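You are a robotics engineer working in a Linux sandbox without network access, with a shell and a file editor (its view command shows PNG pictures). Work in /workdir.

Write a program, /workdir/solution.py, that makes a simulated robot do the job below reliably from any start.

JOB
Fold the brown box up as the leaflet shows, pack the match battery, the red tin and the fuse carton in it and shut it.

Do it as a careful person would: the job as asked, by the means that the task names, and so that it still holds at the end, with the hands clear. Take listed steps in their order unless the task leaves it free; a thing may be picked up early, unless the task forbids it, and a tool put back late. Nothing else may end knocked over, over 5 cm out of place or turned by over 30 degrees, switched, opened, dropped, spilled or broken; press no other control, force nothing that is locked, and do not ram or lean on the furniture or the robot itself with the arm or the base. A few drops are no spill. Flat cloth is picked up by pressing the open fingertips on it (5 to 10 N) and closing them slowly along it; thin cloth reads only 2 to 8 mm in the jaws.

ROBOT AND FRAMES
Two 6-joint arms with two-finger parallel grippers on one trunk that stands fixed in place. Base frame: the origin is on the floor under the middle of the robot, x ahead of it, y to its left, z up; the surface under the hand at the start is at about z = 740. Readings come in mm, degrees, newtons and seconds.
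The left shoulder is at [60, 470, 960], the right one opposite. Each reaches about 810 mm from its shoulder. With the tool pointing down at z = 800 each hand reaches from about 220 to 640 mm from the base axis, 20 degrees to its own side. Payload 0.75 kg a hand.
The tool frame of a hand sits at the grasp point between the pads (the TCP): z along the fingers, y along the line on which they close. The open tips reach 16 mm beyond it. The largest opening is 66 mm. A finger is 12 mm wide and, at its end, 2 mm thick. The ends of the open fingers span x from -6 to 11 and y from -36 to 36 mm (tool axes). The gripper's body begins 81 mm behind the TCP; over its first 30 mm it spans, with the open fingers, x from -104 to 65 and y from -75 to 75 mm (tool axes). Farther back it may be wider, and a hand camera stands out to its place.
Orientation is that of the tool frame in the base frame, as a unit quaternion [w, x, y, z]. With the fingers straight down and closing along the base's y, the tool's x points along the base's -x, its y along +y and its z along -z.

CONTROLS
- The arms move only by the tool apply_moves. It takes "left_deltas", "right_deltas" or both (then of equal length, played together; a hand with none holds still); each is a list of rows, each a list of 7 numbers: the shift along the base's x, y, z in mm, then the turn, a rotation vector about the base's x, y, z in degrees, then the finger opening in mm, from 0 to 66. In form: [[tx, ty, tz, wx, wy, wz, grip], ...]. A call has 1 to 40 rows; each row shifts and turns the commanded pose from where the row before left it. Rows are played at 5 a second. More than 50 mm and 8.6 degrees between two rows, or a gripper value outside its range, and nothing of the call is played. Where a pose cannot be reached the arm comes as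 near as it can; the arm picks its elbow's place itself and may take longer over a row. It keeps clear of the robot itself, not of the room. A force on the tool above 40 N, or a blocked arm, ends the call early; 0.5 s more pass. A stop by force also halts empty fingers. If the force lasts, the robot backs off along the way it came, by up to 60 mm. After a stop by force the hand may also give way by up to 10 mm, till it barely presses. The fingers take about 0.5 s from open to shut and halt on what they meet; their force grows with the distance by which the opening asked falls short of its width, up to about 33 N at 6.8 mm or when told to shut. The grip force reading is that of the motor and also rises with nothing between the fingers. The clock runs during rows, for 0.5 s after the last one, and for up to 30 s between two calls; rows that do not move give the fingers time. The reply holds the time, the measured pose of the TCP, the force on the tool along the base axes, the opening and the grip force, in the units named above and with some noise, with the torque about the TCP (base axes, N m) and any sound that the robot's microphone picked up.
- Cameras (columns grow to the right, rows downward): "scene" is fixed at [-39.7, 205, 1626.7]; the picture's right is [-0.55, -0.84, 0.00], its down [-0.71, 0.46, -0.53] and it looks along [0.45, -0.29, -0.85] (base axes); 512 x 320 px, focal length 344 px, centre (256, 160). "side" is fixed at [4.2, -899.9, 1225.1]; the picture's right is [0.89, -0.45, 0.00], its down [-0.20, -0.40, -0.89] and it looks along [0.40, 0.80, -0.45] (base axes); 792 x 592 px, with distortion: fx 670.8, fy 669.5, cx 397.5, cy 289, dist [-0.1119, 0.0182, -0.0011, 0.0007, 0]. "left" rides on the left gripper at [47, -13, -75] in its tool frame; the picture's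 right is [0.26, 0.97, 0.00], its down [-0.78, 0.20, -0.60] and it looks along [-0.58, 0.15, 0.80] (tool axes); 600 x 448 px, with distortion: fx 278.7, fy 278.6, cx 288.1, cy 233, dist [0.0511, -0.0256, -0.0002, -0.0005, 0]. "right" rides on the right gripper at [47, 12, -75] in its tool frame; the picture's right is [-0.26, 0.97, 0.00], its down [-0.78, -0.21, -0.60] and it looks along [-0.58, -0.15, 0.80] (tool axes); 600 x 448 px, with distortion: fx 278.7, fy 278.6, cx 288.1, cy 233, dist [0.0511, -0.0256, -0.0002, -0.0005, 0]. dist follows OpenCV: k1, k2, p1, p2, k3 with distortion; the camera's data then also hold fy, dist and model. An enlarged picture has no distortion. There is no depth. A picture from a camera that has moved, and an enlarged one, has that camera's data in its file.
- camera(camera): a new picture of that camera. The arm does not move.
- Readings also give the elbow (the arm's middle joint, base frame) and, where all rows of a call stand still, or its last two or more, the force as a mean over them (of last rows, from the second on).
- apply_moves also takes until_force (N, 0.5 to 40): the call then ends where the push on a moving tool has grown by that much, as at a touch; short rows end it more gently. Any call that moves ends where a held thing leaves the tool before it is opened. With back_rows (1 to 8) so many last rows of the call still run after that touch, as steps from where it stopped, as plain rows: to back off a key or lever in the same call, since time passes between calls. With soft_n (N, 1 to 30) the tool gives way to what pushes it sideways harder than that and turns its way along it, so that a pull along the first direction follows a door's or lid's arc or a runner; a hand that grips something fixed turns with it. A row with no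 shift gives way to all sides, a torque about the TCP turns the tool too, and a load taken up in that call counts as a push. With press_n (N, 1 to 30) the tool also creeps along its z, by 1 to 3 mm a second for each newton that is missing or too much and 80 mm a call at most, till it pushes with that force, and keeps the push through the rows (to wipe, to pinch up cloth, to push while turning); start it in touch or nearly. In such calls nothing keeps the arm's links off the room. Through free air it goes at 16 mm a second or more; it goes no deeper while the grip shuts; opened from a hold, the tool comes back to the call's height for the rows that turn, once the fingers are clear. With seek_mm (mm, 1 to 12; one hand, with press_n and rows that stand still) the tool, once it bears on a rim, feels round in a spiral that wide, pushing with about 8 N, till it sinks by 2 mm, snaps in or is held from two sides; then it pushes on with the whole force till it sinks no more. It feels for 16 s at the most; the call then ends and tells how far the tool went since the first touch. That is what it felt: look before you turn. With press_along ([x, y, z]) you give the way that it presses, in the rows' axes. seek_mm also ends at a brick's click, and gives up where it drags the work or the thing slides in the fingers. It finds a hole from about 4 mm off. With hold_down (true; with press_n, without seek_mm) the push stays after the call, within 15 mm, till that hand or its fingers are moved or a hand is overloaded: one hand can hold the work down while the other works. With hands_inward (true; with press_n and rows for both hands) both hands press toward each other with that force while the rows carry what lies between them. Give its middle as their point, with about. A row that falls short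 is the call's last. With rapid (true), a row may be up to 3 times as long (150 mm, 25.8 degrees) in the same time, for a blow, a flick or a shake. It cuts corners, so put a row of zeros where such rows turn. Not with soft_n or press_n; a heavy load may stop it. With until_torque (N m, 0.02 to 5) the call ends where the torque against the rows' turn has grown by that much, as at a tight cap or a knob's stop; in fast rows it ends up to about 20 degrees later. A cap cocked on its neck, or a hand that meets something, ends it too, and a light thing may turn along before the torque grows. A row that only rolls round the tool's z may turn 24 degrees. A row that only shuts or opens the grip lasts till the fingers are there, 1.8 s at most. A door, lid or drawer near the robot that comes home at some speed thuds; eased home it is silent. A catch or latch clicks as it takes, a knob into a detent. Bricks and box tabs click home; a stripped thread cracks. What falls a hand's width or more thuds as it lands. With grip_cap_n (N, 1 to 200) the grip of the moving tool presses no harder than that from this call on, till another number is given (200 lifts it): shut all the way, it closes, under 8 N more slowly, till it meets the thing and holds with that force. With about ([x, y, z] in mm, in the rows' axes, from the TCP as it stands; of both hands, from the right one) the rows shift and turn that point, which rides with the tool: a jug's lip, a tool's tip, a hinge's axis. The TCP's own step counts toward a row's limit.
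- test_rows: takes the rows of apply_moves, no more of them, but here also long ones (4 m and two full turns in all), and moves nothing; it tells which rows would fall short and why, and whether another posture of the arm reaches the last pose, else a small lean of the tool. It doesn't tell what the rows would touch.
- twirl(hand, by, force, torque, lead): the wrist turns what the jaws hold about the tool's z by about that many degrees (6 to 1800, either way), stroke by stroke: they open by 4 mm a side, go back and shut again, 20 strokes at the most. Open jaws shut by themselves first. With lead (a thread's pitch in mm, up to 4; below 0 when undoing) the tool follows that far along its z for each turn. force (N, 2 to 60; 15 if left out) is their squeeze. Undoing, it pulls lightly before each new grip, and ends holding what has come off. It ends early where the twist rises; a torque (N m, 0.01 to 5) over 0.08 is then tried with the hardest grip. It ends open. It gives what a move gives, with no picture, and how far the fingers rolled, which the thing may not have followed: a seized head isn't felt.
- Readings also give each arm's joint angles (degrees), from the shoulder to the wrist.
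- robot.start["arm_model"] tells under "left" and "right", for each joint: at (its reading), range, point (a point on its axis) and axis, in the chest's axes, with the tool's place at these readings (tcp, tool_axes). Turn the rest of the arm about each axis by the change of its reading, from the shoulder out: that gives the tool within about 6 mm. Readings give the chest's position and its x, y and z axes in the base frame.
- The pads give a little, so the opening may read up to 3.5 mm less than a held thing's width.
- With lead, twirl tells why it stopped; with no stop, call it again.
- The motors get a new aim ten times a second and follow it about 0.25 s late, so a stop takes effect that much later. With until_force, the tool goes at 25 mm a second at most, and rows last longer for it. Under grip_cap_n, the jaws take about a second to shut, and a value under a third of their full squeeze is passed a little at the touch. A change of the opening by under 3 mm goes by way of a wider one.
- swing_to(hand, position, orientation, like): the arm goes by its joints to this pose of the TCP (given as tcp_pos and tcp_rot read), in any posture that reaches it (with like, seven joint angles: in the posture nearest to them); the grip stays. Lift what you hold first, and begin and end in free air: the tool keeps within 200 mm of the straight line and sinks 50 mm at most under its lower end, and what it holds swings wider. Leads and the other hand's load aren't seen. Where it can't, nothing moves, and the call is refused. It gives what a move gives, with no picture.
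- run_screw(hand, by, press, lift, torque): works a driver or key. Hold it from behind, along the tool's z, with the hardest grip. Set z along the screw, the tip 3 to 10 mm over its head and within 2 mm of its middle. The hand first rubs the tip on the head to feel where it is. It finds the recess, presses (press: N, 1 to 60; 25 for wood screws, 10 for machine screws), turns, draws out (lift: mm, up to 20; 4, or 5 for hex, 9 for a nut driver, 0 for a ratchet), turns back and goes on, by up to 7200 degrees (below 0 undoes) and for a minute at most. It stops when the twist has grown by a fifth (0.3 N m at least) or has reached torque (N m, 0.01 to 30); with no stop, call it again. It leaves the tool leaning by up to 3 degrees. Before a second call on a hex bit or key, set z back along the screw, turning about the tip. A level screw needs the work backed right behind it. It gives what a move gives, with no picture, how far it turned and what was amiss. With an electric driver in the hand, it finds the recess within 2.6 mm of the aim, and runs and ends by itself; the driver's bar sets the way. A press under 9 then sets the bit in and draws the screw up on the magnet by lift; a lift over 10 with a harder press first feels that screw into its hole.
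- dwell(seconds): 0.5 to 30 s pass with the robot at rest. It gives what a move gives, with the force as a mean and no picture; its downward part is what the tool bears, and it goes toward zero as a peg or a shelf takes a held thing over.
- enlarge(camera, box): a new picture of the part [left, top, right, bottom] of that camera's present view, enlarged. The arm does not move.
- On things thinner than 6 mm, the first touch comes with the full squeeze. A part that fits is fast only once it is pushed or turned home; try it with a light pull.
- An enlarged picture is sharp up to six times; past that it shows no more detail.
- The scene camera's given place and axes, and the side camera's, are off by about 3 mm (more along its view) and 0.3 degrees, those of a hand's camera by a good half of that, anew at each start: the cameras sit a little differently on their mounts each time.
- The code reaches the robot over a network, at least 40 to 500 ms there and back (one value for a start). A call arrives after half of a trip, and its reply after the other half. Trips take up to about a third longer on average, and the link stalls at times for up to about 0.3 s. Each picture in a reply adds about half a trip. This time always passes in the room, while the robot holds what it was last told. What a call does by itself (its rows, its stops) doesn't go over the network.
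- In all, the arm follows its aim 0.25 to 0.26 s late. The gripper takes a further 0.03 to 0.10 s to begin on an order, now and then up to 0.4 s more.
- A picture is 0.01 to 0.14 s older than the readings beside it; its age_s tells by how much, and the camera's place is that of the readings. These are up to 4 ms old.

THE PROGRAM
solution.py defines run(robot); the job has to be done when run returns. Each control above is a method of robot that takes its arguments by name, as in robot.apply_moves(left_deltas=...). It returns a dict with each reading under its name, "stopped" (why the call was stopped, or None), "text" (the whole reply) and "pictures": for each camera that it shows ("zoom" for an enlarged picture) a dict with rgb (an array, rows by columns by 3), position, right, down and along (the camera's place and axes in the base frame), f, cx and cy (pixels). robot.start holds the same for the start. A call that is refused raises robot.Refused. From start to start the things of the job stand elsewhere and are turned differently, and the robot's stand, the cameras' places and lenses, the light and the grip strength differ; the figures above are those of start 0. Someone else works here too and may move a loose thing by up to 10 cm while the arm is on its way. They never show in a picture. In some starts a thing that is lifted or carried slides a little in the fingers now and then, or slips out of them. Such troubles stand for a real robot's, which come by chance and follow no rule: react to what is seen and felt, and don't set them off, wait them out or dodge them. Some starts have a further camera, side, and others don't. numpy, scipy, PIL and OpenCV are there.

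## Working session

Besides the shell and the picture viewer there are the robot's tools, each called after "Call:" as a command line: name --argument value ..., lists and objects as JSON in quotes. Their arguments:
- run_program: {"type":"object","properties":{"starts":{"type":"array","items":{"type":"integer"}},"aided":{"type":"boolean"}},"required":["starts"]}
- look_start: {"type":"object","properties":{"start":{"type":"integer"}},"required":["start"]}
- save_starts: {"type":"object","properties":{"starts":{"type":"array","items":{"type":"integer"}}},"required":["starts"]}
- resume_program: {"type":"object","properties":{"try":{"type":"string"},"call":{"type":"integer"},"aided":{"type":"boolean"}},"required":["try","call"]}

Start 0 reads:
clock: 0.0
left_tcp_pos: [396.9, 127.8, 966.6]
left_tcp_rot: [-0.005, 0.002, 1.0, 0.005]
left_force: [-0.4, 0.5, 0.7]
left_torque: [0.03, 0.04, 0.0]
left_finger_gap: 66.0
left_gripper_force: 0.0
left_joint angles: [45.5, 26.1, 0.0, 71.0, 0.0, 83.8, 45.2]
left_elbow: [190.9, 335.9, 1201.4]
right_tcp_pos: [332.3, -118.1, 1008.5]
right_tcp_rot: [-0.005, -0.002, 1.0, -0.007]
right_force: [-0.4, 1.2, 0.2]
right_torque: [0.0, 0.0, 0.0]
right_finger_gap: 66.2
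right_gripper_force: 0.1
right_joint angles: [52.3, 17.9, 0.0, 75.7, 0.0, 87.4, 52.0]
right_elbow: [150.1, -352.4, 1227.6]
chest position: [0.2, -0.1, 960.0]
chest axes: [[1.0, -0.0002, 0.0], [0.0002, 1.0, 0.0], [0.0, 0.0, 1.0]]
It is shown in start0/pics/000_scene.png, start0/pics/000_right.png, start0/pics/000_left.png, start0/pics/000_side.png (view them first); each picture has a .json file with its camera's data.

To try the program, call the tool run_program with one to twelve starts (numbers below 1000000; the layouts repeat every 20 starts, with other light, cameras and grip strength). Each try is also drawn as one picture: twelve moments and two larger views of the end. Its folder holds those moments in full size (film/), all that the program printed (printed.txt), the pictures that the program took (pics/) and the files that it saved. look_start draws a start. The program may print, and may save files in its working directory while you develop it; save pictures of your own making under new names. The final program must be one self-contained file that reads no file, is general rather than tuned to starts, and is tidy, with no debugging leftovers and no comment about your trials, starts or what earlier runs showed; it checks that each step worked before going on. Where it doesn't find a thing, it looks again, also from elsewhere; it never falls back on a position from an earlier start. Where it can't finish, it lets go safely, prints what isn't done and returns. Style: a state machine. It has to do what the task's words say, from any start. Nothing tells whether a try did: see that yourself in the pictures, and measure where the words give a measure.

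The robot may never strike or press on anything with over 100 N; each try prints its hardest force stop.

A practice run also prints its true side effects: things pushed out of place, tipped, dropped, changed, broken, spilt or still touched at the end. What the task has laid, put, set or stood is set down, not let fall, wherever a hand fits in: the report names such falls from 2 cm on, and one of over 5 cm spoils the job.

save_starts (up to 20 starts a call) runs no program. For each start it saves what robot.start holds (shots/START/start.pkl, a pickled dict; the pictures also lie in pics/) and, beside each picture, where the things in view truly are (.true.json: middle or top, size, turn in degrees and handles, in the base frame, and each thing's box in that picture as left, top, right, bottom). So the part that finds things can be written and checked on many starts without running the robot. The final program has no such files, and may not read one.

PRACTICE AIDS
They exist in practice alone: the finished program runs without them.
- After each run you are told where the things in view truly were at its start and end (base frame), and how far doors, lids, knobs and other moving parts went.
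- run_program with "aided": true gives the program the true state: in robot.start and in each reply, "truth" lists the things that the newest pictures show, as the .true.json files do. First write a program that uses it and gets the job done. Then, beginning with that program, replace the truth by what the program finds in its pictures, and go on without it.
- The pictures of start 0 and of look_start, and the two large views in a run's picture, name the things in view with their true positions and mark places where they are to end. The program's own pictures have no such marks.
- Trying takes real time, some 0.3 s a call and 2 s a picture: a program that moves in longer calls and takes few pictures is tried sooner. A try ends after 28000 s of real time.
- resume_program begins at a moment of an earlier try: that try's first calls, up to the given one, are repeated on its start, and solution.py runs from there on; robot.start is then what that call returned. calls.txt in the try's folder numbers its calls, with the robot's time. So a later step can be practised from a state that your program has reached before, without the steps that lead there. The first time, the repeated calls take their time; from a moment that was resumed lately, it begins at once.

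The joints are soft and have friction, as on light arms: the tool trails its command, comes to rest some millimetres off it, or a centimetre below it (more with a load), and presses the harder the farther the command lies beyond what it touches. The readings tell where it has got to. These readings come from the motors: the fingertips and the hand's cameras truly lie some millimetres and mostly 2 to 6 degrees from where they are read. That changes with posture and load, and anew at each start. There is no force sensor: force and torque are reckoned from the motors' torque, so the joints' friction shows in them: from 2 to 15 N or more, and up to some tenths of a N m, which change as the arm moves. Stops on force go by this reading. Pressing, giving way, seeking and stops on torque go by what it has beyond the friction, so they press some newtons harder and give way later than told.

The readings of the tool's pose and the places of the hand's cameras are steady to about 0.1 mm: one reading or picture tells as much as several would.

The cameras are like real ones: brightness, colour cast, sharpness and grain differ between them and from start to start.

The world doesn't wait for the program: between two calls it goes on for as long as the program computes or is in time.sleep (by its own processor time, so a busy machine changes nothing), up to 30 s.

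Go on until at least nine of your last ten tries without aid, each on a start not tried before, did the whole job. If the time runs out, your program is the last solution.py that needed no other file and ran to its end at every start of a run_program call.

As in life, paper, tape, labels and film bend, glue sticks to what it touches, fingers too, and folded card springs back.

```bash
cd /workdir; ls -laR . | head -100; for f in start0/pics/*.json; do echo $f; cat $f; echo; done; nproc; free -g; python3 -V
```

```text
.:
total 16
drwxr-xr-x  4 agent agent 4096 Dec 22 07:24 .
drwxr-xr-x 22 root  root  4096 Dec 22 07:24 ..
drwxr-xr-x  2 agent agent 4096 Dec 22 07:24 pics
drwxr-xr-x  3 agent agent 4096 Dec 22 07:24 start0

./pics:
total 8
drwxr-xr-x 2 agent agent 4096 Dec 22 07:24 .
drwxr-xr-x 4 agent agent 4096 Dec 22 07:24 ..

./start0:
total 12
drwxr-xr-x 3 agent agent 4096 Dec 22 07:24 .
drwxr-xr-x 4 agent agent 4096 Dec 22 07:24 ..
drwxr-xr-x 2 agent agent 4096 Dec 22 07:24 pics

./start0/pics:
total 1472
drwxr-xr-x 2 agent agent   4096 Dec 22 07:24 .
drwxr-xr-x 3 agent agent   4096 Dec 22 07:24 ..
-rw-r--r-- 1 agent agent    275 Jan  1  1970 000_left.json
-rw-r--r-- 1 agent agent 300314 Jan  1  1970 000_left.png
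-rw-r--r-- 1 agent agent    274 Jan  1  1970 000_right.json
-rw-r--r-- 1 agent agent 340653 Jan  1  1970 000_right.png
-rw-r--r-- 1 agent agent    196 Jan  1  1970 000_scene.json
-rw-r--r-- 1 agent agent 246750 Jan  1  1970 000_scene.png
-rw-r--r-- 1 agent agent    274 Jan  1  1970 000_side.json
-rw-r--r-- 1 agent agent 582034 Jan  1  1970 000_side.png
start0/pics/000_left.json
{"position": [350.6, 114.4, 1041.8], "right": [-0.2537, 0.9672, 0.014], "down": [0.7826, 0.1967, 0.5906], "along": [0.5685, 0.1609, -0.8069], "f": 278.7, "cx": 288.1, "cy": 233.0, "fy": 278.6, "dist": [0.0511, -0.0256, -0.0002, -0.0005, 0], "model": "radial", "age_s": 0.103}
start0/pics/000_right.json
{"position": [285.3, -104.0, 1083.6], "right": [0.2502, 0.9681, -0.015], "down": [0.7826, -0.1931, 0.5918], "along": [0.57, -0.1598, -0.806], "f": 278.7, "cx": 288.1, "cy": 233.0, "fy": 278.6, "dist": [0.0511, -0.0256, -0.0002, -0.0005, 0], "model": "radial", "age_s": 0.11}
start0/pics/000_scene.json
{"position": [-39.7, 205.0, 1626.7], "right": [-0.5491, -0.8358, 0.0], "down": [-0.7066, 0.4643, -0.534], "along": [0.4463, -0.2932, -0.8455], "f": 344.1, "cx": 256.0, "cy": 160.0, "age_s": 0.119}
start0/pics/000_side.json
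{"position": [4.2, -899.9, 1225.1], "right": [0.8922, -0.4516, 0.0], "down": [-0.2024, -0.3999, -0.8939], "along": [0.4037, 0.7976, -0.4482], "f": 670.8, "cx": 397.5, "cy": 289.0, "fy": 669.5, "dist": [-0.1119, 0.0182, -0.0011, 0.0007, 0], "model": "radial", "age_s": 0.126}
2
               total        used        free      shared  buff/cache   available
Mem:               3           0           3           0           0           3
Swap:              0           0           0
Python 3.13.15
```

View /workdir/start0/pics/000_scene.png

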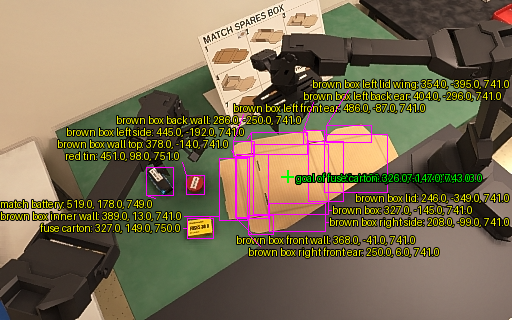

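View /workdir/start0/pics/000_right.png

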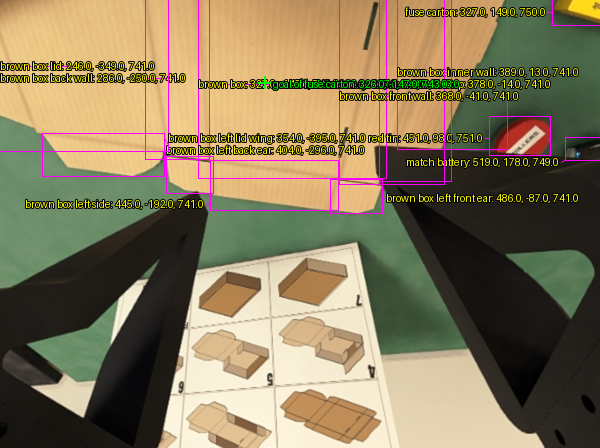

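View /workdir/start0/pics/000_left.png

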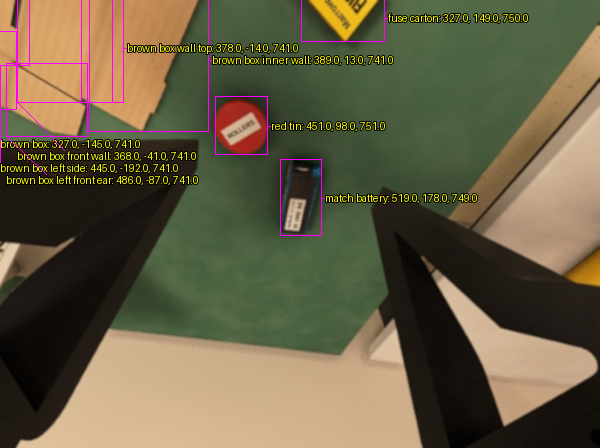

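View /workdir/start0/pics/000_side.png

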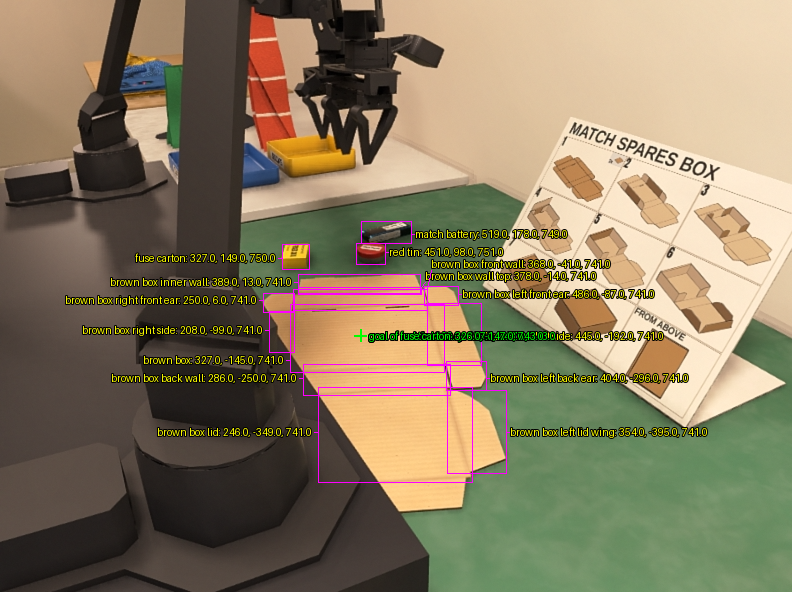

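Call:
save_starts --starts '[0,1,2,3,4,5,6,7,8,9,10,11,12,13,14,15,16,17,18,19]'

```text
shots/0: start.pkl, pics/000_scene.true.json, pics/000_right.true.json, pics/000_left.true.json, pics/000_side.true.json
shots/1: start.pkl, pics/000_scene.true.json, pics/000_right.true.json, pics/000_left.true.json, pics/000_side.true.json
shots/2: start.pkl, pics/000_scene.true.json, pics/000_right.true.json, pics/000_left.true.json, pics/000_side.true.json
shots/3: start.pkl, pics/000_scene.true.json, pics/000_right.true.json, pics/000_left.true.json, pics/000_side.true.json
shots/4: start.pkl, pics/000_scene.true.json, pics/000_right.true.json, pics/000_left.true.json, pics/000_side.true.json
shots/5: start.pkl, pics/000_scene.true.json, pics/000_right.true.json, pics/000_left.true.json, pics/000_side.true.json
shots/6: start.pkl, pics/000_scene.true.json, pics/000_right.true.json, pics/000_left.true.json, pics/000_side.true.json
shots/7: start.pkl, pics/000_scene.true.json, pics/000_right.true.json, pics/000_left.true.json, pics/000_side.true.json
shots/8: start.pkl, pics/000_scene.true.json, pics/000_right.true.json, pics/000_left.true.json, pics/000_side.true.json
shots/9: start.pkl, pics/000_scene.true.json, pics/000_right.true.json, pics/000_left.true.json, pics/000_side.true.json
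shots/10: start.pkl, pics/000_scene.true.json, pics/000_right.true.json, pics/000_left.true.json, pics/000_side.true.json
shots/11: start.pkl, pics/000_scene.true.json, pics/000_right.true.json, pics/000_left.true.json, pics/000_side.true.json
shots/12: start.pkl, pics/000_scene.true.json, pics/000_right.true.json, pics/000_left.true.json, pics/000_side.true.json
shots/13: start.pkl, pics/000_scene.true.json, pics/000_right.true.json, pics/000_left.true.json, pics/000_side.true.json
shots/14: start.pkl, pics/000_scene.true.json, pics/000_right.true.json, pics/000_left.true.json, pics/000_side.true.json
shots/15: start.pkl, pics/000_scene.true.json, pics/000_right.true.json, pics/000_left.true.json, pics/000_side.true.json
shots/16: start.pkl, pics/000_scene.true.json, pics/000_right.true.json, pics/000_left.true.json, pics/000_side.true.json
shots/17: start.pkl, pics/000_scene.true.json, pics/000_right.true.json, pics/000_left.true.json, pics/000_side.true.json
shots/18: start.pkl, pics/000_scene.true.json, pics/000_right.true.json, pics/000_left.true.json, pics/000_side.true.json
shots/19: start.pkl, pics/000_scene.true.json, pics/000_right.true.json, pics/000_left.true.json, pics/000_side.true.json
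```

```bash
cd /workdir; ls shots/0 shots/0/pics; cat shots/0/pics/000_scene.true.json; python3 -c "
import pickle
d=pickle.load(open('shots/0/start.pkl','rb'))
for k,v in d.items():
    if k=='pictures':
        for c,p in v.items(): print(c,{a:(b.shape if hasattr(b,'shape') and a=='rgb' else b) for a,b in p.items()})
    else: print(k,repr(v))
"
```

```text
shots/0:
pics
start.pkl

shots/0/pics:
000_left.json
000_left.png
000_left.true.json
000_right.json
000_right.png
000_right.true.json
000_scene.json
000_scene.png
000_scene.true.json
000_side.json
000_side.png
000_side.true.json
{"time_s": 0.0, "things": [{"name": "brown box", "centre": [327.0, -145.0, 741.0], "size": [203.0, 173.0, 3.0], "yaw": 159.0, "tilt": 0, "foot_top_z": [740.0, 743.0], "box": [253, 144, 328, 214]}, {"name": "match battery", "centre": [519.0, 178.0, 749.0], "size": [34.0, 96.0, 19.0], "yaw": 97.0, "tilt": 0, "foot_top_z": [740.0, 759.0], "box": [146, 167, 173, 195]}, {"name": "brown box inside", "top": [326.0, -147.0, 743.0], "size": [176.0, 136.0], "yaw": 159.0}, {"name": "red tin", "centre": [451.0, 98.0, 751.0], "size": [50.0, 50.0, 22.0], "yaw": 135.0, "tilt": 0, "foot_top_z": [740.0, 761.0], "box": [186, 175, 204, 194]}, {"name": "fuse carton", "centre": [327.0, 149.0, 750.0], "size": [62.0, 42.0, 21.0], "yaw": -114.0, "tilt": 0, "foot_top_z": [740.0, 761.0], "box": [187, 218, 213, 238]}, {"name": "brown box inner wall", "centre": [389.0, 13.0, 741.0], "handles": [[395.0, 29.0, 741.0]], "moves": "turns", "axis": [0.93, -0.37, 0.0], "pivot": [379.0, -11.0, 741.0], "now": -0.0, "shut_open": [90.0, 0.0], "box": [219, 158, 247, 220]}, {"name": "brown box wall top", "centre": [378.0, -14.0, 741.0], "moves": "turns", "axis": [0.93, -0.37, 0.0], "pivot": [377.0, -17.0, 741.0], "now": -0.0, "shut_open":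 [90.0, 0.0], "box": [235, 157, 249, 217]}, {"name": "brown box front wall", "centre": [368.0, -41.0, 741.0], "moves": "turns", "axis": [0.93, -0.37, 0.0], "pivot": [358.0, -65.0, 741.0], "now": -0.0, "shut_open": [90.0, 0.0], "box": [236, 154, 268, 218]}, {"name": "brown box right front ear", "centre": [250.0, 6.0, 741.0], "handles": [[262.0, 26.0, 741.0]], "moves": "turns", "axis": [0.93, -0.37, 0.0], "pivot": [238.0, -21.0, 741.0], "now": -0.0, "shut_open": [90.0, 0.0], "box": [248, 215, 273, 234]}, {"name": "brown box left side", "centre": [445.0, -192.0, 741.0], "moves": "turns", "axis": [-0.37, -0.93, 0.0], "pivot": [421.0, -182.0, 741.0], "now": 0.0, "shut_open": [90.0, 0.0], "box": [251, 132, 307, 154]}, {"name": "brown box right side", "centre": [208.0, -99.0, 741.0], "moves": "turns", "axis": [0.37, 0.93, 0.0], "pivot": [232.0, -108.0, 741.0], "now": 0.0, "shut_open": [90.0, 0.0], "box": [269, 203, 325, 231]}, {"name": "brown box back wall", "centre": [286.0, -250.0, 741.0], "moves": "turns", "axis": [-0.93, 0.37, 0.0], "pivot": [295.0, -226.0, 741.0], "now": -0.0, "shut_open": [90.0, 0.0], "box": [308, 141, 343, 201]}, {"name": "brown box left front ear", "centre": [486.0, -87.0, 741.0], "handles": [[485.0, -62.0, 741.0]], "moves": "turns", "axis": [0.93, -0.37, 0.0], "pivot": [476.0, -114.0, 741.0], "now": -0.0, "shut_open": [90.0, 0.0], "box": [233, 141, 254, 156]}, {"name": "brown box left back ear", "centre": [404.0, -296.0, 741.0], "handles": [[386.0, -312.0, 741.0]], "moves": "turns", "axis": [-0.93, 0.37, 0.0], "pivot": [415.0, -269.0, 741.0], "now": 0.0, "shut_open": [90.0, 0.0], "box": [303, 130, 324, 144]}, {"name": "brown box lid", "centre": [246.0, -349.0, 741.0], "moves": "turns", "axis": [-0.93, 0.37, 0.0], "pivot": [276.0, -273.0, 741.0], "now":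 -0.0, "shut_open": [90.0, 0.0], "box": [324, 134, 387, 192]}, {"name": "brown box left lid wing", "centre": [354.0, -395.0, 741.0], "handles": [[364.0, -412.0, 741.0]], "moves": "turns", "axis": [-0.37, -0.93, 0.0], "pivot": [337.0, -385.0, 741.0], "now": 0.0, "shut_open": [90.0, 0.0], "box": [326, 125, 371, 142]}]}stopped None
text 'clock: 0.0\nleft_tcp_pos: [396.9, 127.8, 966.6]\nleft_tcp_rot: [-0.005, 0.002, 1.0, 0.005]\nleft_force: [-0.4, 0.5, 0.7]\nleft_torque: [0.03, 0.04, 0.0]\nleft_finger_gap: 66.0\nleft_gripper_force: 0.0\nleft_joint angles: [45.5, 26.1, 0.0, 71.0, 0.0, 83.8, 45.2]\nleft_elbow: [190.9, 335.9, 1201.4]\nright_tcp_pos: [332.3, -118.1, 1008.5]\nright_tcp_rot: [-0.005, -0.002, 1.0, -0.007]\nright_force: [-0.4, 1.2, 0.2]\nright_torque: [0.0, 0.0, 0.0]\nright_finger_gap: 66.2\nright_gripper_force: 0.1\nright_joint angles: [52.3, 17.9, 0.0, 75.7, 0.0, 87.4, 52.0]\nright_elbow: [150.1, -352.4, 1227.6]\nchest position: [0.2, -0.1, 960.0]\nchest axes: [[1.0, -0.0002, 0.0], [0.0002, 1.0, 0.0], [0.0, 0.0, 1.0]]'
clock 0.0
left_tcp_pos [396.9, 127.8, 966.6]
left_tcp_rot [-0.005, 0.002, 1.0, 0.005]
left_force [-0.4, 0.5, 0.7]
left_torque [0.03, 0.04, 0.0]
left_finger_gap 66.0
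left_gripper_force 0.0
left_joint angles [45.5, 26.1, 0.0, 71.0, 0.0, 83.8, 45.2]
left_elbow [190.9, 335.9, 1201.4]
right_tcp_pos [332.3, -118.1, 1008.5]
right_tcp_rot [-0.005, -0.002, 1.0, -0.007]
right_force [-0.4, 1.2, 0.2]
right_torque [0.0, 0.0, 0.0]
right_finger_gap 66.2
right_gripper_force 0.1
right_joint angles [52.3, 17.9, 0.0, 75.7, 0.0, 87.4, 52.0]
right_elbow [150.1, -352.4, 1227.6]
chest position [0.2, -0.1, 960.0]
chest axes [[1.0, -0.0002, 0.0], [0.0002, 1.0, 0.0], [0.0, 0.0, 1.0]]
scene {'position': array([ -39.7,  205. , 1626.7]), 'right': array([-0.5491, -0.8358,  0.    ]), 'down': array([-0.7066,  0.4643, -0.534 ]), 'along': array([ 0.4463, -0.2932, -0.8455]), 'f': 344.1, 'cx': 256.0, 'cy': 160.0, 'age_s': 0.119, 'rgb': (320, 512, 3)}
right {'position': array([ 285.3, -104. , 1083.6]), 'right': array([ 0.2502,  0.9681, -0.015 ]), 'down': array([ 0.7826, -0.1931,  0.5918]), 'along': array([ 0.57  , -0.1598, -0.806 ]), 'f': 278.7, 'cx': 288.1, 'cy': 233.0, 'fy': 278.6, 'dist': array([ 0.0511, -0.0256, -0.0002, -0.0005,  0.    ]), 'model': 'radial', 'age_s': 0.11, 'rgb': (448, 600, 3)}
left {'position': array([ 350.6,  114.4, 1041.8]), 'right': array([-0.2537,  0.9672,  0.014 ]), 'down': array([0.7826, 0.1967, 0.5906]), 'along': array([ 0.5685,  0.1609, -0.8069]), 'f': 278.7, 'cx': 288.1, 'cy': 233.0, 'fy': 278.6, 'dist': array([ 0.0511, -0.0256, -0.0002, -0.0005,  0.    ]), 'model': 'radial', 'age_s': 0.103, 'rgb': (448, 600, 3)}
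side {'position': array([   4.2, -899.9, 1225.1]), 'right': array([ 0.8922, -0.4516,  0.    ]), 'down': array([-0.2024, -0.3999, -0.8939]), 'along': array([ 0.4037,  0.7976, -0.4482]), 'f': 670.8, 'cx': 397.5, 'cy': 289.0, 'fy': 669.5, 'dist': array([-0.1119,  0.0182, -0.0011,  0.0007,  0.    ]), 'model': 'radial', 'age_s': 0.126, 'rgb': (592, 792, 3)}
arm_model {'left': {'at': [45.46, 26.11, 0.0, 70.97, 0.03, 83.84, 45.2], 'range': [[-175.0, 175.0], [-104.0, 70.0], [0.0, 0.0], [2.0, 178.0], [-175.0, 175.0], [-105.0, 126.0], [-175.0, 175.0]], 'point': [[60.0, 470.0, -48.0], [60.0, 470.0, 0.0], [60.0, 470.0, 0.0], [190.1, 337.8, 243.2], [329.3, 196.3, 218.5], [398.9, 125.6, 206.2], [397.7, 126.7, 101.5]], 'axis': [[0.0, 0.0, -1.0], [0.7128, 0.7014, 0.0], [0.0, 0.0, 0.0], [0.7128, 0.7014, 0.0], [-0.696, 0.7074, 0.1233], [0.7128, 0.7014, -0.0005], [0.0116, -0.011, 0.9999]], 'slides': [False, False, False, False, False, False, False], 'tcp': [396.7, 127.8, 6.5], 'tool_axes': [[-0.9999, 0.0037, 0.0109], [0.0038, 0.9999, 0.011], [-0.0108, 0.011, -0.9999]]}, 'right': {'at': [52.29, 17.94, 0.0, 75.69, -0.01, 87.37, 52.01], 'range': [[-175.0, 175.0], [-104.0, 70.0], [0.0, 0.0], [2.0, 178.0], [-175.0, 175.0], [-105.0, 126.0], [-175.0, 175.0]], 'point': [[60.0, -470.0, -48.1], [60.0, -470.0, 0.0], [60.0, -470.0, 0.0], [151.2, -352.1, 267.1], [273.2, -194.2, 254.4], [334.3, -115.2, 248.1], [333.2, -116.6, 143.4]], 'axis': [[0.0, 0.0, 1.0], [-0.7912, 0.6116, 0.0], [0.0, 0.0, 0.0], [-0.7912, 0.6116, 0.0], [0.6104, 0.7896, -0.0632], [-0.7912, 0.6116, -0.0001], [-0.0105, -0.0138, -0.9999]], 'slides': [False, False, False, False, False, False, False], 'tcp': [332.3, -118.0, 48.4], 'tool_axes': [[-0.9999, -0.0042, 0.0098], [-0.0043, 0.9999, -0.0138], [-0.0097, -0.0138, -0.9999]]}}
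```

```bash
cd /workdir; mkdir -p my; python3 -c "
import json,glob,numpy as np,cv2,pickle
for s in range(20):
    th={}
    for f in glob.glob(f'shots/{s}/pics/*.true.json'):
        for t in json.load(open(f))['things']: th[t['name']]=t
    d=pickle.load(open(f'shots/{s}/start.pkl','rb'))
    print(s,list(d['pictures']),d['left_tcp_pos'],d['right_tcp_pos'],d['chest position'])
    for n in th:
        t=th[n]
        if 'size' in t: print('   ',n,t.get('centre',t.get('top')),t['size'],t['yaw'])
    print('    ',[n for n in th if 'size' not in th[n]].__len__())
ims=[cv2.imread(f'shots/{s}/pics/000_scene.png') for s in range(20)]
print([i.shape for i in ims])
ims=[cv2.resize(i,(512,320)) for i in ims]
cv2.imwrite('my/scenes_a.png',np.vstack([np.hstack(ims[r*3:r*3+3]) for r in range(4)]))
cv2.imwrite('my/scenes_b.png',np.vstack([np.hstack((ims+ims)[12+r*3:12+r*3+3]) for r in range(3)]))
"
```

```text
0 ['scene', 'right', 'left', 'side'] [396.9, 127.8, 966.6] [332.3, -118.1, 1008.5] [0.2, -0.1, 960.0]
    brown box [327.0, -145.0, 741.0] [203.0, 173.0, 3.0] 159.0
    match battery [519.0, 178.0, 749.0] [34.0, 96.0, 19.0] 97.0
    brown box inside [326.0, -147.0, 743.0] [176.0, 136.0] 159.0
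    red tin [451.0, 98.0, 751.0] [50.0, 50.0, 22.0] 135.0
    fuse carton [327.0, 149.0, 750.0] [62.0, 42.0, 21.0] -114.0
     11
1 ['scene', 'right', 'left', 'side'] [319.6, 150.9, 1015.8] [327.2, -130.1, 991.0] [0.2, -0.0, 960.0]
    brown box [462.0, -164.0, 741.0] [203.0, 173.0, 3.0] 178.0
    match battery [319.0, 148.0, 749.0] [34.0, 96.0, 19.0] -50.0
    brown box inside [462.0, -165.0, 743.0] [176.0, 136.0] 178.0
    red tin [488.0, 269.0, 751.0] [50.0, 50.0, 22.0] -146.0
    fuse carton [520.0, 76.0, 750.0] [62.0, 42.0, 21.0] -30.0
     11
2 ['scene', 'right', 'left', 'side'] [275.8, 87.0, 1074.3] [324.9, -137.9, 1061.9] [-0.2, -0.0, 959.8]
    brown box [322.0, -166.0, 741.0] [203.0, 173.0, 3.0] 169.0
    match battery [558.0, 130.0, 749.0] [34.0, 96.0, 19.0] -164.0
    brown box inside [322.0, -168.0, 743.0] [176.0, 136.0] 169.0
    red tin [435.0, 80.0, 751.0] [50.0, 50.0, 22.0] 169.0
    fuse carton [427.0, 231.0, 750.0] [62.0, 42.0, 21.0] -15.0
     11
3 ['scene', 'right', 'left', 'side'] [403.2, 362.4, 987.6] [350.6, -34.8, 966.6] [0.1, -0.2, 959.8]
    brown box [385.0, -55.0, 741.0] [203.0, 173.0, 3.0] 163.0
    match battery [336.0, 195.0, 749.0] [34.0, 96.0, 19.0] 171.0
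    brown box inside [385.0, -56.0, 743.0] [176.0, 136.0] 163.0
    red tin [445.0, 331.0, 751.0] [50.0, 50.0, 22.0] -166.0
    fuse carton [617.0, 95.0, 750.0] [62.0, 42.0, 21.0] -134.0
     11
4 ['scene', 'right', 'left', 'side'] [270.4, 102.0, 1056.7] [323.5, -141.3, 1064.3] [0.0, 0.1, 960.1]
    brown box [363.0, -121.0, 741.0] [203.0, 173.0, 3.0] 158.0
    match battery [261.0, 126.0, 749.0] [34.0, 96.0, 19.0] -57.0
    brown box inside [363.0, -122.0, 743.0] [176.0, 136.0] 158.0
    red tin [470.0, 124.0, 751.0] [50.0, 50.0, 22.0] 22.0
    fuse carton [563.0, 92.0, 750.0] [62.0, 42.0, 21.0] 99.0
     11
5 ['scene', 'right', 'left', 'side'] [278.9, 74.7, 1072.6] [364.6, -203.6, 1035.0] [0.0, -0.0, 960.2]
    brown box [286.0, -191.0, 741.0] [203.0, 173.0, 3.0] -164.0
    match battery [261.0, 189.0, 749.0] [34.0, 96.0, 19.0] 19.0
    brown box inside [287.0, -193.0, 743.0] [176.0, 136.0] -164.0
    red tin [385.0, 86.0, 751.0] [50.0, 50.0, 22.0] -81.0
    fuse carton [470.0, 131.0, 750.0] [62.0, 42.0, 21.0] 71.0
     11
6 ['scene', 'right', 'left', 'side'] [322.6, 143.5, 993.8] [321.0, -146.5, 1018.9] [0.0, 0.1, 960.2]
    brown box [337.0, -123.0, 741.0] [203.0, 173.0, 3.0] 159.0
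    match battery [333.0, 186.0, 749.0] [34.0, 96.0, 19.0] 7.0
    brown box inside [337.0, -125.0, 743.0] [176.0, 136.0] 159.0
    red tin [429.0, 151.0, 751.0] [50.0, 50.0, 22.0] -1.0
    fuse carton [506.0, 171.0, 750.0] [62.0, 42.0, 21.0] -179.0
     11
7 ['scene', 'right', 'left', 'side'] [329.8, 126.2, 985.8] [310.6, -167.9, 1056.8] [-0.1, 0.0, 960.1]
    brown box [311.0, -202.0, 741.0] [203.0, 173.0, 3.0] -174.0
    match battery [366.0, 228.0, 749.0] [34.0, 96.0, 19.0] 105.0
    brown box inside [311.0, -204.0, 743.0] [176.0, 136.0] -174.0
    red tin [369.0, 91.0, 751.0] [50.0, 50.0, 22.0] 26.0
    fuse carton [461.0, 89.0, 750.0] [62.0, 42.0, 21.0] -163.0
     11
8 ['scene', 'right', 'left', 'side'] [342.0, 85.9, 1023.3] [376.0, -180.4, 998.6] [-0.0, -0.1, 960.1]
    brown box [348.0, -199.0, 741.0] [203.0, 173.0, 3.0] 160.0
    match battery [484.0, 245.0, 749.0] [34.0, 96.0, 19.0] 120.0
    brown box inside [348.0, -201.0, 743.0] [176.0, 136.0] 160.0
    red tin [374.0, 103.0, 751.0] [50.0, 50.0, 22.0] 156.0
    fuse carton [557.0, 69.0, 750.0] [62.0, 42.0, 21.0] -101.0
    leaflet [665.0, -235.0, 873.0] [420.0, 193.0, 265.0] -94.0
     10
9 ['scene', 'right', 'left', 'side'] [274.3, 91.7, 1075.1] [305.1, -178.2, 1075.4] [-0.2, -0.0, 960.0]
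    brown box [422.0, -148.0, 741.0] [203.0, 173.0, 3.0] 149.0
    match battery [602.0, 150.0, 749.0] [34.0, 96.0, 19.0] 8.0
    brown box inside [421.0, -149.0, 743.0] [176.0, 136.0] 149.0
    red tin [600.0, 40.0, 751.0] [50.0, 50.0, 22.0] 56.0
    fuse carton [468.0, 115.0, 750.0] [62.0, 42.0, 21.0] -58.0
     11
10 ['scene', 'right', 'left', 'side'] [359.2, 324.9, 1023.7] [350.1, -38.7, 1024.4] [-0.1, 0.2, 959.9]
    brown box [350.0, -61.0, 741.0] [203.0, 173.0, 3.0] -161.0
    match battery [272.0, 212.0, 749.0] [34.0, 96.0, 19.0] -79.0
    brown box inside [351.0, -62.0, 743.0] [176.0, 136.0] -161.0
    red tin [384.0, 270.0, 751.0] [50.0, 50.0, 22.0] 26.0
    fuse carton [525.0, 226.0, 750.0] [62.0, 42.0, 21.0] -41.0
     11
11 ['scene', 'right', 'left', 'side'] [313.4, 163.1, 1063.3] [276.2, -84.7, 1056.7] [-0.1, 0.1, 959.9]
    brown box [363.0, -181.0, 741.0] [203.0, 173.0, 3.0] -177.0
    match battery [284.0, 152.0, 749.0] [34.0, 96.0, 19.0] 46.0
    brown box inside [363.0, -182.0, 743.0] [176.0, 136.0] -177.0
    red tin [423.0, 96.0, 751.0] [50.0, 50.0, 22.0] 8.0
    fuse carton [409.0, 205.0, 750.0] [62.0, 42.0, 21.0] 145.0
     10
12 ['scene', 'right', 'left', 'side'] [333.7, 115.0, 987.9] [265.9, -113.4, 1064.6] [-0.0, -0.1, 959.8]
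    brown box [329.0, -128.0, 741.0] [203.0, 173.0, 3.0] 164.0
    match battery [487.0, 190.0, 749.0] [34.0, 96.0, 19.0] 143.0
    brown box inside [328.0, -130.0, 743.0] [176.0, 136.0] 164.0
    red tin [362.0, 131.0, 751.0] [50.0, 50.0, 22.0] 22.0
    fuse carton [583.0, 68.0, 750.0] [62.0, 42.0, 21.0] -135.0
     11
13 ['scene', 'right', 'left', 'side'] [288.0, -0.7, 1041.2] [426.3, -343.0, 1023.1] [0.2, 0.0, 960.0]
    brown box [311.0, -270.0, 741.0] [203.0, 173.0, 3.0] -180.0
    match battery [381.0, 145.0, 749.0] [34.0, 96.0, 19.0] 28.0
    brown box inside [311.0, -272.0, 743.0] [176.0, 136.0] -180.0
    red tin [346.0, 19.0, 751.0] [50.0, 50.0, 22.0] -180.0
    fuse carton [515.0, -48.0, 750.0] [62.0, 42.0, 21.0] 100.0
    leaflet [700.0, -315.0, 873.0] [420.0, 193.0, 265.0] -83.0
     10
14 ['scene', 'right', 'left', 'side'] [361.5, 209.4, 1036.5] [284.1, -48.9, 1059.2] [-0.1, 0.2, 960.1]
    brown box [288.0, -121.0, 741.0] [203.0, 173.0, 3.0] 166.0
    match battery [254.0, 297.0, 749.0] [34.0, 96.0, 19.0] -5.0
    brown box inside [288.0, -123.0, 743.0] [176.0, 136.0] 166.0
    red tin [275.0, 155.0, 751.0] [50.0, 50.0, 22.0] 15.0
    fuse carton [390.0, 178.0, 750.0] [62.0, 42.0, 21.0] 43.0
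    leaflet [632.0, -68.0, 873.0] [420.0, 193.0, 265.0] -94.0
     10
15 ['scene', 'right', 'left', 'side'] [330.1, 301.8, 1033.5] [287.7, 4.7, 943.4] [0.1, -0.1, 960.1]
    brown box [316.0, -6.0, 741.0] [203.0, 173.0, 3.0] 174.0
    match battery [346.0, 224.0, 749.0] [34.0, 96.0, 19.0] -81.0
    brown box inside [316.0, -8.0, 743.0] [176.0, 136.0] 174.0
    red tin [516.0, 372.0, 751.0] [50.0, 50.0, 22.0] 127.0
    fuse carton [517.0, 255.0, 750.0] [62.0, 42.0, 21.0] 170.0
     11
16 ['scene', 'right', 'left', 'side'] [283.9, 50.7, 1046.9] [357.2, -215.5, 1039.4] [-0.0, -0.1, 960.0]
    brown box [486.0, -243.0, 741.0] [203.0, 173.0, 3.0] -180.0
    match battery [323.0, 105.0, 749.0] [34.0, 96.0, 19.0] 88.0
    brown box inside [486.0, -245.0, 743.0] [176.0, 136.0] -180.0
    red tin [508.0, 18.0, 751.0] [50.0, 50.0, 22.0] 37.0
    fuse carton [536.0, 133.0, 750.0] [62.0, 42.0, 21.0] 169.0
     11
17 ['scene', 'right', 'left', 'side'] [284.6, 47.1, 1063.9] [370.9, -278.4, 1025.9] [-0.1, -0.1, 960.1]
    brown box [431.0, -230.0, 741.0] [203.0, 173.0, 3.0] 159.0
    match battery [319.0, 161.0, 749.0] [34.0, 96.0, 19.0] -108.0
    brown box inside [431.0, -232.0, 743.0] [176.0, 136.0] 159.0
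    red tin [365.0, 40.0, 751.0] [50.0, 50.0, 22.0] -36.0
    fuse carton [468.0, 88.0, 750.0] [62.0, 42.0, 21.0] -73.0
     11
18 ['scene', 'right', 'left', 'side'] [365.3, 341.6, 1058.5] [351.4, -26.1, 996.2] [0.0, -0.1, 959.8]
    brown box [356.0, -1.0, 741.0] [203.0, 173.0, 3.0] 179.0
    match battery [269.0, 285.0, 749.0] [34.0, 96.0, 19.0] -75.0
    brown box inside [356.0, -3.0, 743.0] [176.0, 136.0] 179.0
    red tin [438.0, 291.0, 751.0] [50.0, 50.0, 22.0] 45.0
    fuse carton [584.0, 311.0, 750.0] [62.0, 42.0, 21.0] -160.0
     11
19 ['scene', 'right', 'left', 'side'] [343.9, 75.8, 1005.1] [391.9, -210.1, 979.9] [0.0, -0.1, 959.9]
    brown box [361.0, -204.0, 741.0] [203.0, 173.0, 3.0] 159.0
    match battery [320.0, 86.0, 749.0] [34.0, 96.0, 19.0] -1.0
    brown box inside [361.0, -206.0, 743.0] [176.0, 136.0] 159.0
    red tin [470.0, 134.0, 751.0] [50.0, 50.0, 22.0] 169.0
    fuse carton [525.0, 46.0, 750.0] [62.0, 42.0, 21.0] 128.0
     11
[(320, 512, 3), (320, 512, 3), (320, 512, 3), (320, 512, 3), (320, 512, 3), (320, 512, 3), (320, 512, 3), (320, 512, 3), (320, 512, 3), (320, 512, 3), (320, 512, 3), (320, 512, 3), (320, 512, 3), (320, 512, 3), (320, 512, 3), (320, 512, 3), (320, 512, 3), (320, 512, 3), (320, 512, 3), (320, 512, 3)]
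```

View /workdir/my/scenes_a.png

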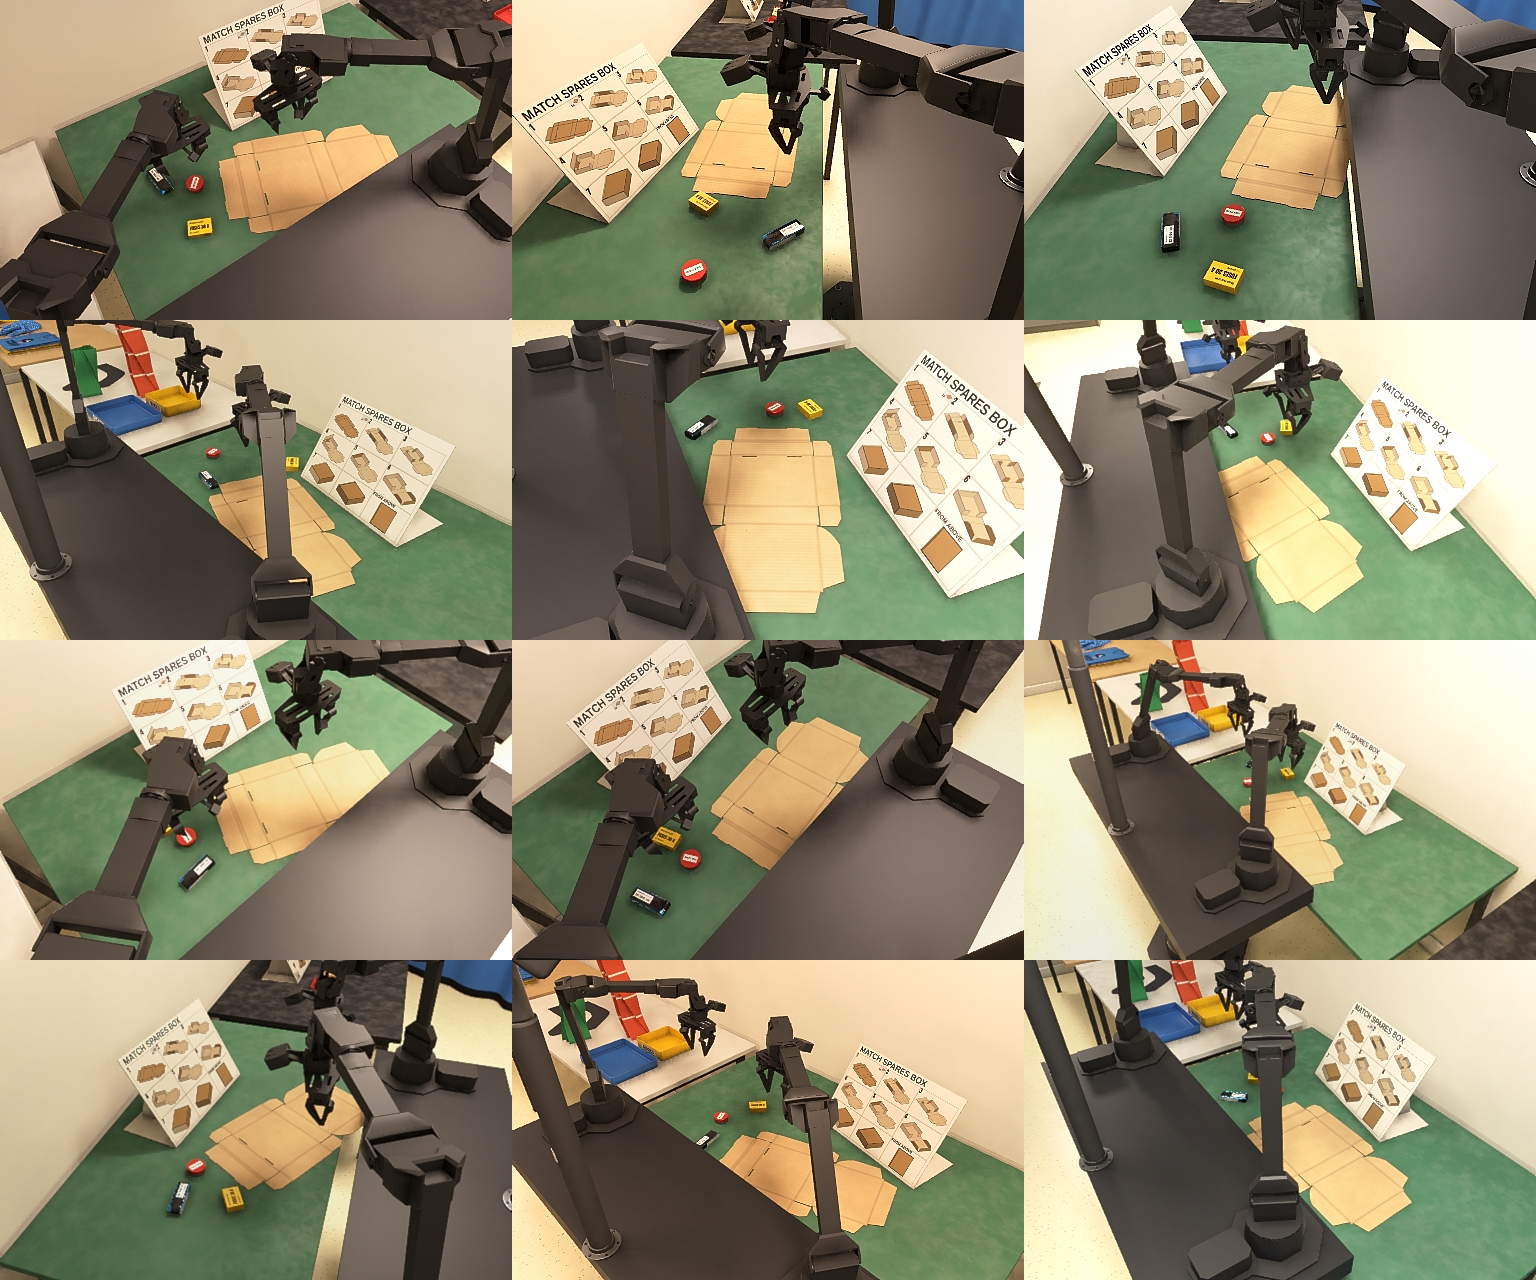

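```bash
cd /workdir; cat > solution.py <<'EOF'
import numpy as np, cv2
def run(robot):
    print([a for a in dir(robot) if not a.startswith('__')])
    print(robot.start.keys())
    for t in robot.start.get('truth', []): print(t)
    boxes=[[476,110,790,430],[540,130,640,215],[600,150,700,245],[680,175,785,270],[505,180,605,260],[570,210,660,290],[645,235,745,325],[490,240,580,320],[545,270,635,350],[615,300,710,410]]
    for i,b in enumerate(boxes):
        r=robot.enlarge(camera='side',box=b)
        print({k:(v.shape if k=='rgb' else v) for k,v in r['pictures']['zoom'].items()})
    print(r['text'])
EOF
```

```text
(no output)
```

Call:
run_program --starts '[0]' --aided true

```text
start 0: the program ran to its end; ended at 3 s after 10 calls; force stops 0; side effects: none; picture: runs/002_start0/film.png
truly, at the start (base frame, mm): brown box middle [327.0, -145.0, 741.0], turned 159.0 degrees; match battery middle [519.0, 178.0, 749.0], turned 97.0 degrees; brown box inside top [326.0, -147.0, 743.0], turned 159.0 degrees; red tin middle [451.0, 98.0, 751.0], turned 135.0 degrees; fuse carton middle [327.0, 149.0, 750.0], turned -114.0 degrees; brown box inner wall middle [389.0, 13.0, 741.0], turned to -0.0 degrees (shut 90.0, open 0.0); brown box wall top middle [378.0, -14.0, 741.0], turned to -0.0 degrees (shut 90.0, open 0.0); brown box front wall middle [368.0, -41.0, 741.0], turned to -0.0 degrees (shut 90.0, open 0.0); brown box right front ear middle [250.0, 6.0, 741.0], turned to -0.0 degrees (shut 90.0, open 0.0); brown box left side middle [445.0, -192.0, 741.0], turned to 0.0 degrees (shut 90.0, open 0.0); brown box right side middle [208.0, -99.0, 741.0], turned to 0.0 degrees (shut 90.0, open 0.0); brown box back wall middle [286.0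, -250.0, 741.0], turned to -0.0 degrees (shut 90.0, open 0.0); brown box left front ear middle [486.0, -87.0, 741.0], turned to -0.0 degrees (shut 90.0, open 0.0); brown box left back ear middle [404.0, -296.0, 741.0], turned to 0.0 degrees (shut 90.0, open 0.0); brown box lid middle [246.0, -349.0, 741.0], turned to -0.0 degrees (shut 90.0, open 0.0); brown box left lid wing middle [354.0, -395.0, 741.0], turned to 0.0 degrees (shut 90.0, open 0.0)
truly, at the end (base frame, mm): brown box middle [327.0, -145.0, 741.0], turned 159.0 degrees; match battery middle [519.0, 178.0, 749.0], turned 97.0 degrees; brown box inside top [326.0, -147.0, 743.0], turned 159.0 degrees; red tin middle [451.0, 98.0, 751.0], turned 135.0 degrees; fuse carton middle [327.0, 149.0, 750.0], turned -114.0 degrees; brown box inner wall middle [389.0, 13.0, 741.0], turned to -0.0 degrees (shut 90.0, open 0.0); brown box wall top middle [378.0, -14.0, 741.0], turned to -0.0 degrees (shut 90.0, open 0.0); brown box front wall middle [368.0, -41.0, 741.0], turned to -0.0 degrees (shut 90.0, open 0.0); brown box right front ear middle [250.0, 6.0, 741.0], turned to -0.0 degrees (shut 90.0, open 0.0); brown box left side middle [445.0, -192.0, 741.0], turned to 0.0 degrees (shut 90.0, open 0.0); brown box right side middle [208.0, -99.0, 741.0], turned to 0.0 degrees (shut 90.0, open 0.0); brown box back wall middle [286.0, -250.0, 741.0], turned to -0.0 degrees (shut 90.0, open 0.0); brown box left front ear middle [486.0, -87.0, 741.0], turned to -0.0 degrees (shut 90.0, open 0.0); brown box left back ear middle [404.0, -296.0, 741.0], turned to 0.0 degrees (shut 90.0, open 0.0); brown box lid middle [246.0, -349.0, 741.0], turned to -0.0 degrees (shut 90.0, open 0.0); brown box left lid wing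 middle [354.0, -395.0, 741.0], turned to 0.0 degrees (shut 90.0, open 0.0)
truly, parts that move: brown box inner wall turns from 90 (shut) to 0 (open) degrees: -0 at the start, -0 to -0 on the way, -0 at the end; brown box wall top turns from 90 (shut) to 0 (open) degrees: -0 at the start, -0 to -0 on the way, -0 at the end; brown box front wall turns from 90 (shut) to 0 (open) degrees: -0 at the start, -0 to -0 on the way, -0 at the end; brown box right front ear turns from 90 (shut) to 0 (open) degrees: -0 at the start, -0 to -0 on the way, -0 at the end; brown box left side turns from 90 (shut) to 0 (open) degrees: 0 at the start, 0 to 0 on the way, 0 at the end; brown box right side turns from 90 (shut) to 0 (open) degrees: 0 at the start, 0 to 0 on the way, 0 at the end; brown box back wall turns from 90 (shut) to 0 (open) degrees: -0 at the start, -0 to -0 on the way, -0 at the end; brown box left front ear turns from 90 (shut) to 0 (open) degrees: -0 at the start, -0 to -0 on the way, -0 at the end
39]), 'along': array([ 0.4037,  0.7976, -0.4482]), 'f': 1174.4, 'cx': 17.1, 'cy': 328.2, 'age_s': 0.11, 'rgb': (588, 792, 3)}
{'position': array([   4.2, -899.9, 1225.1]), 'right': array([ 0.8922, -0.4516,  0.    ]), 'down': array([-0.2024, -0.3999, -0.8939]), 'along': array([ 0.4037,  0.7976, -0.4482]), 'f': 4485.5, 'cx': -910.3, 'cy': 1086.3, 'age_s': 0.122, 'rgb': (588, 792, 3)}
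{'position': array([   4.2, -899.9, 1225.1]), 'right': array([ 0.8922, -0.4516,  0.    ]), 'down': array([-0.2024, -0.3999, -0.8939]), 'along': array([ 0.4037,  0.7976, -0.4482]), 'f': 4002.0, 'cx': -1141.0, 'cy': 852.6, 'age_s': 0.133, 'rgb': (588, 792, 3)}
{'position': array([   4.2, -899.9, 1225.1]), 'right': array([ 0.8922, -0.4516,  0.    ]), 'down': array([-0.2024, -0.3999, -0.8939]), 'along': array([ 0.4037,  0.7976, -0.4482]), 'f': 3966.1, 'cx': -1648.1, 'cy': 701.4, 'age_s': 0.111, 'rgb': (588, 792, 3)}
{'position': array([   4.2, -899.9, 1225.1]), 'right': array([ 0.8922, -0.4516,  0.    ]), 'down': array([-0.2024, -0.3999, -0.8939]), 'along': array([ 0.4037,  0.7976, -0.4482]), 'f': 4839.3, 'cx': -751.0, 'cy': 797.3, 'age_s': 0.122, 'rgb': (588, 792, 3)}
{'position': array([   4.2, -899.9, 1225.1]), 'right': array([ 0.8922, -0.4516,  0.    ]), 'down': array([-0.2024, -0.3999, -0.8939]), 'along': array([ 0.4037,  0.7976, -0.4482]), 'f': 4828.6, 'cx': -1191.0, 'cy': 579.1, 'age_s': 0.11, 'rgb': (588, 792, 3)}
{'position': array([   4.2, -899.9, 1225.1]), 'right': array([ 0.8922, -0.4516,  0.    ]), 'down': array([-0.2024, -0.3999, -0.8939]), 'along': array([ 0.4037,  0.7976, -0.4482]), 'f': 4240.2, 'cx': -1529.9, 'cy': 351.2, 'age_s': 0.121, 'rgb': (588, 792, 3)}
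{'position': array([   4.2, -899.9, 1225.1]), 'right': array([ 0.8922, -0.4516,  0.    ]), 'down': array([-0.2024, -0.3999, -0.8939]), 'along': array([ 0.4037,  0.7976, -0.4482]), 'f': 4876.6, 'cx': -609.7, 'cy': 359.2, 'age_s': 0.133, 'rgb': (588, 792, 3)}
{'position': array([   4.2, -899.9, 1225.1]), 'right': array([ 0.8922, -0.4516,  0.    ]), 'down': array([-0.2024, -0.3999, -0.8939]), 'along': array([ 0.4037,  0.7976, -0.4482]), 'f': 4849.9, 'cx': -1011.2, 'cy': 138.6, 'age_s': 0.111, 'rgb': (588, 792, 3)}
{'position': array([   4.2, -899.9, 1225.1]), 'right': array([ 0.8922, -0.4516,  0.    ]), 'down': array([-0.2024, -0.3999, -0.8939]), 'along': array([ 0.4037,  0.7976, -0.4482]), 'f': 3468.0, 'cx': -1003.5, 'cy': -58.2, 'age_s': 0.122, 'rgb': (588, 792, 3)}
5.17 times; it has an f, cx and cy of its own
```

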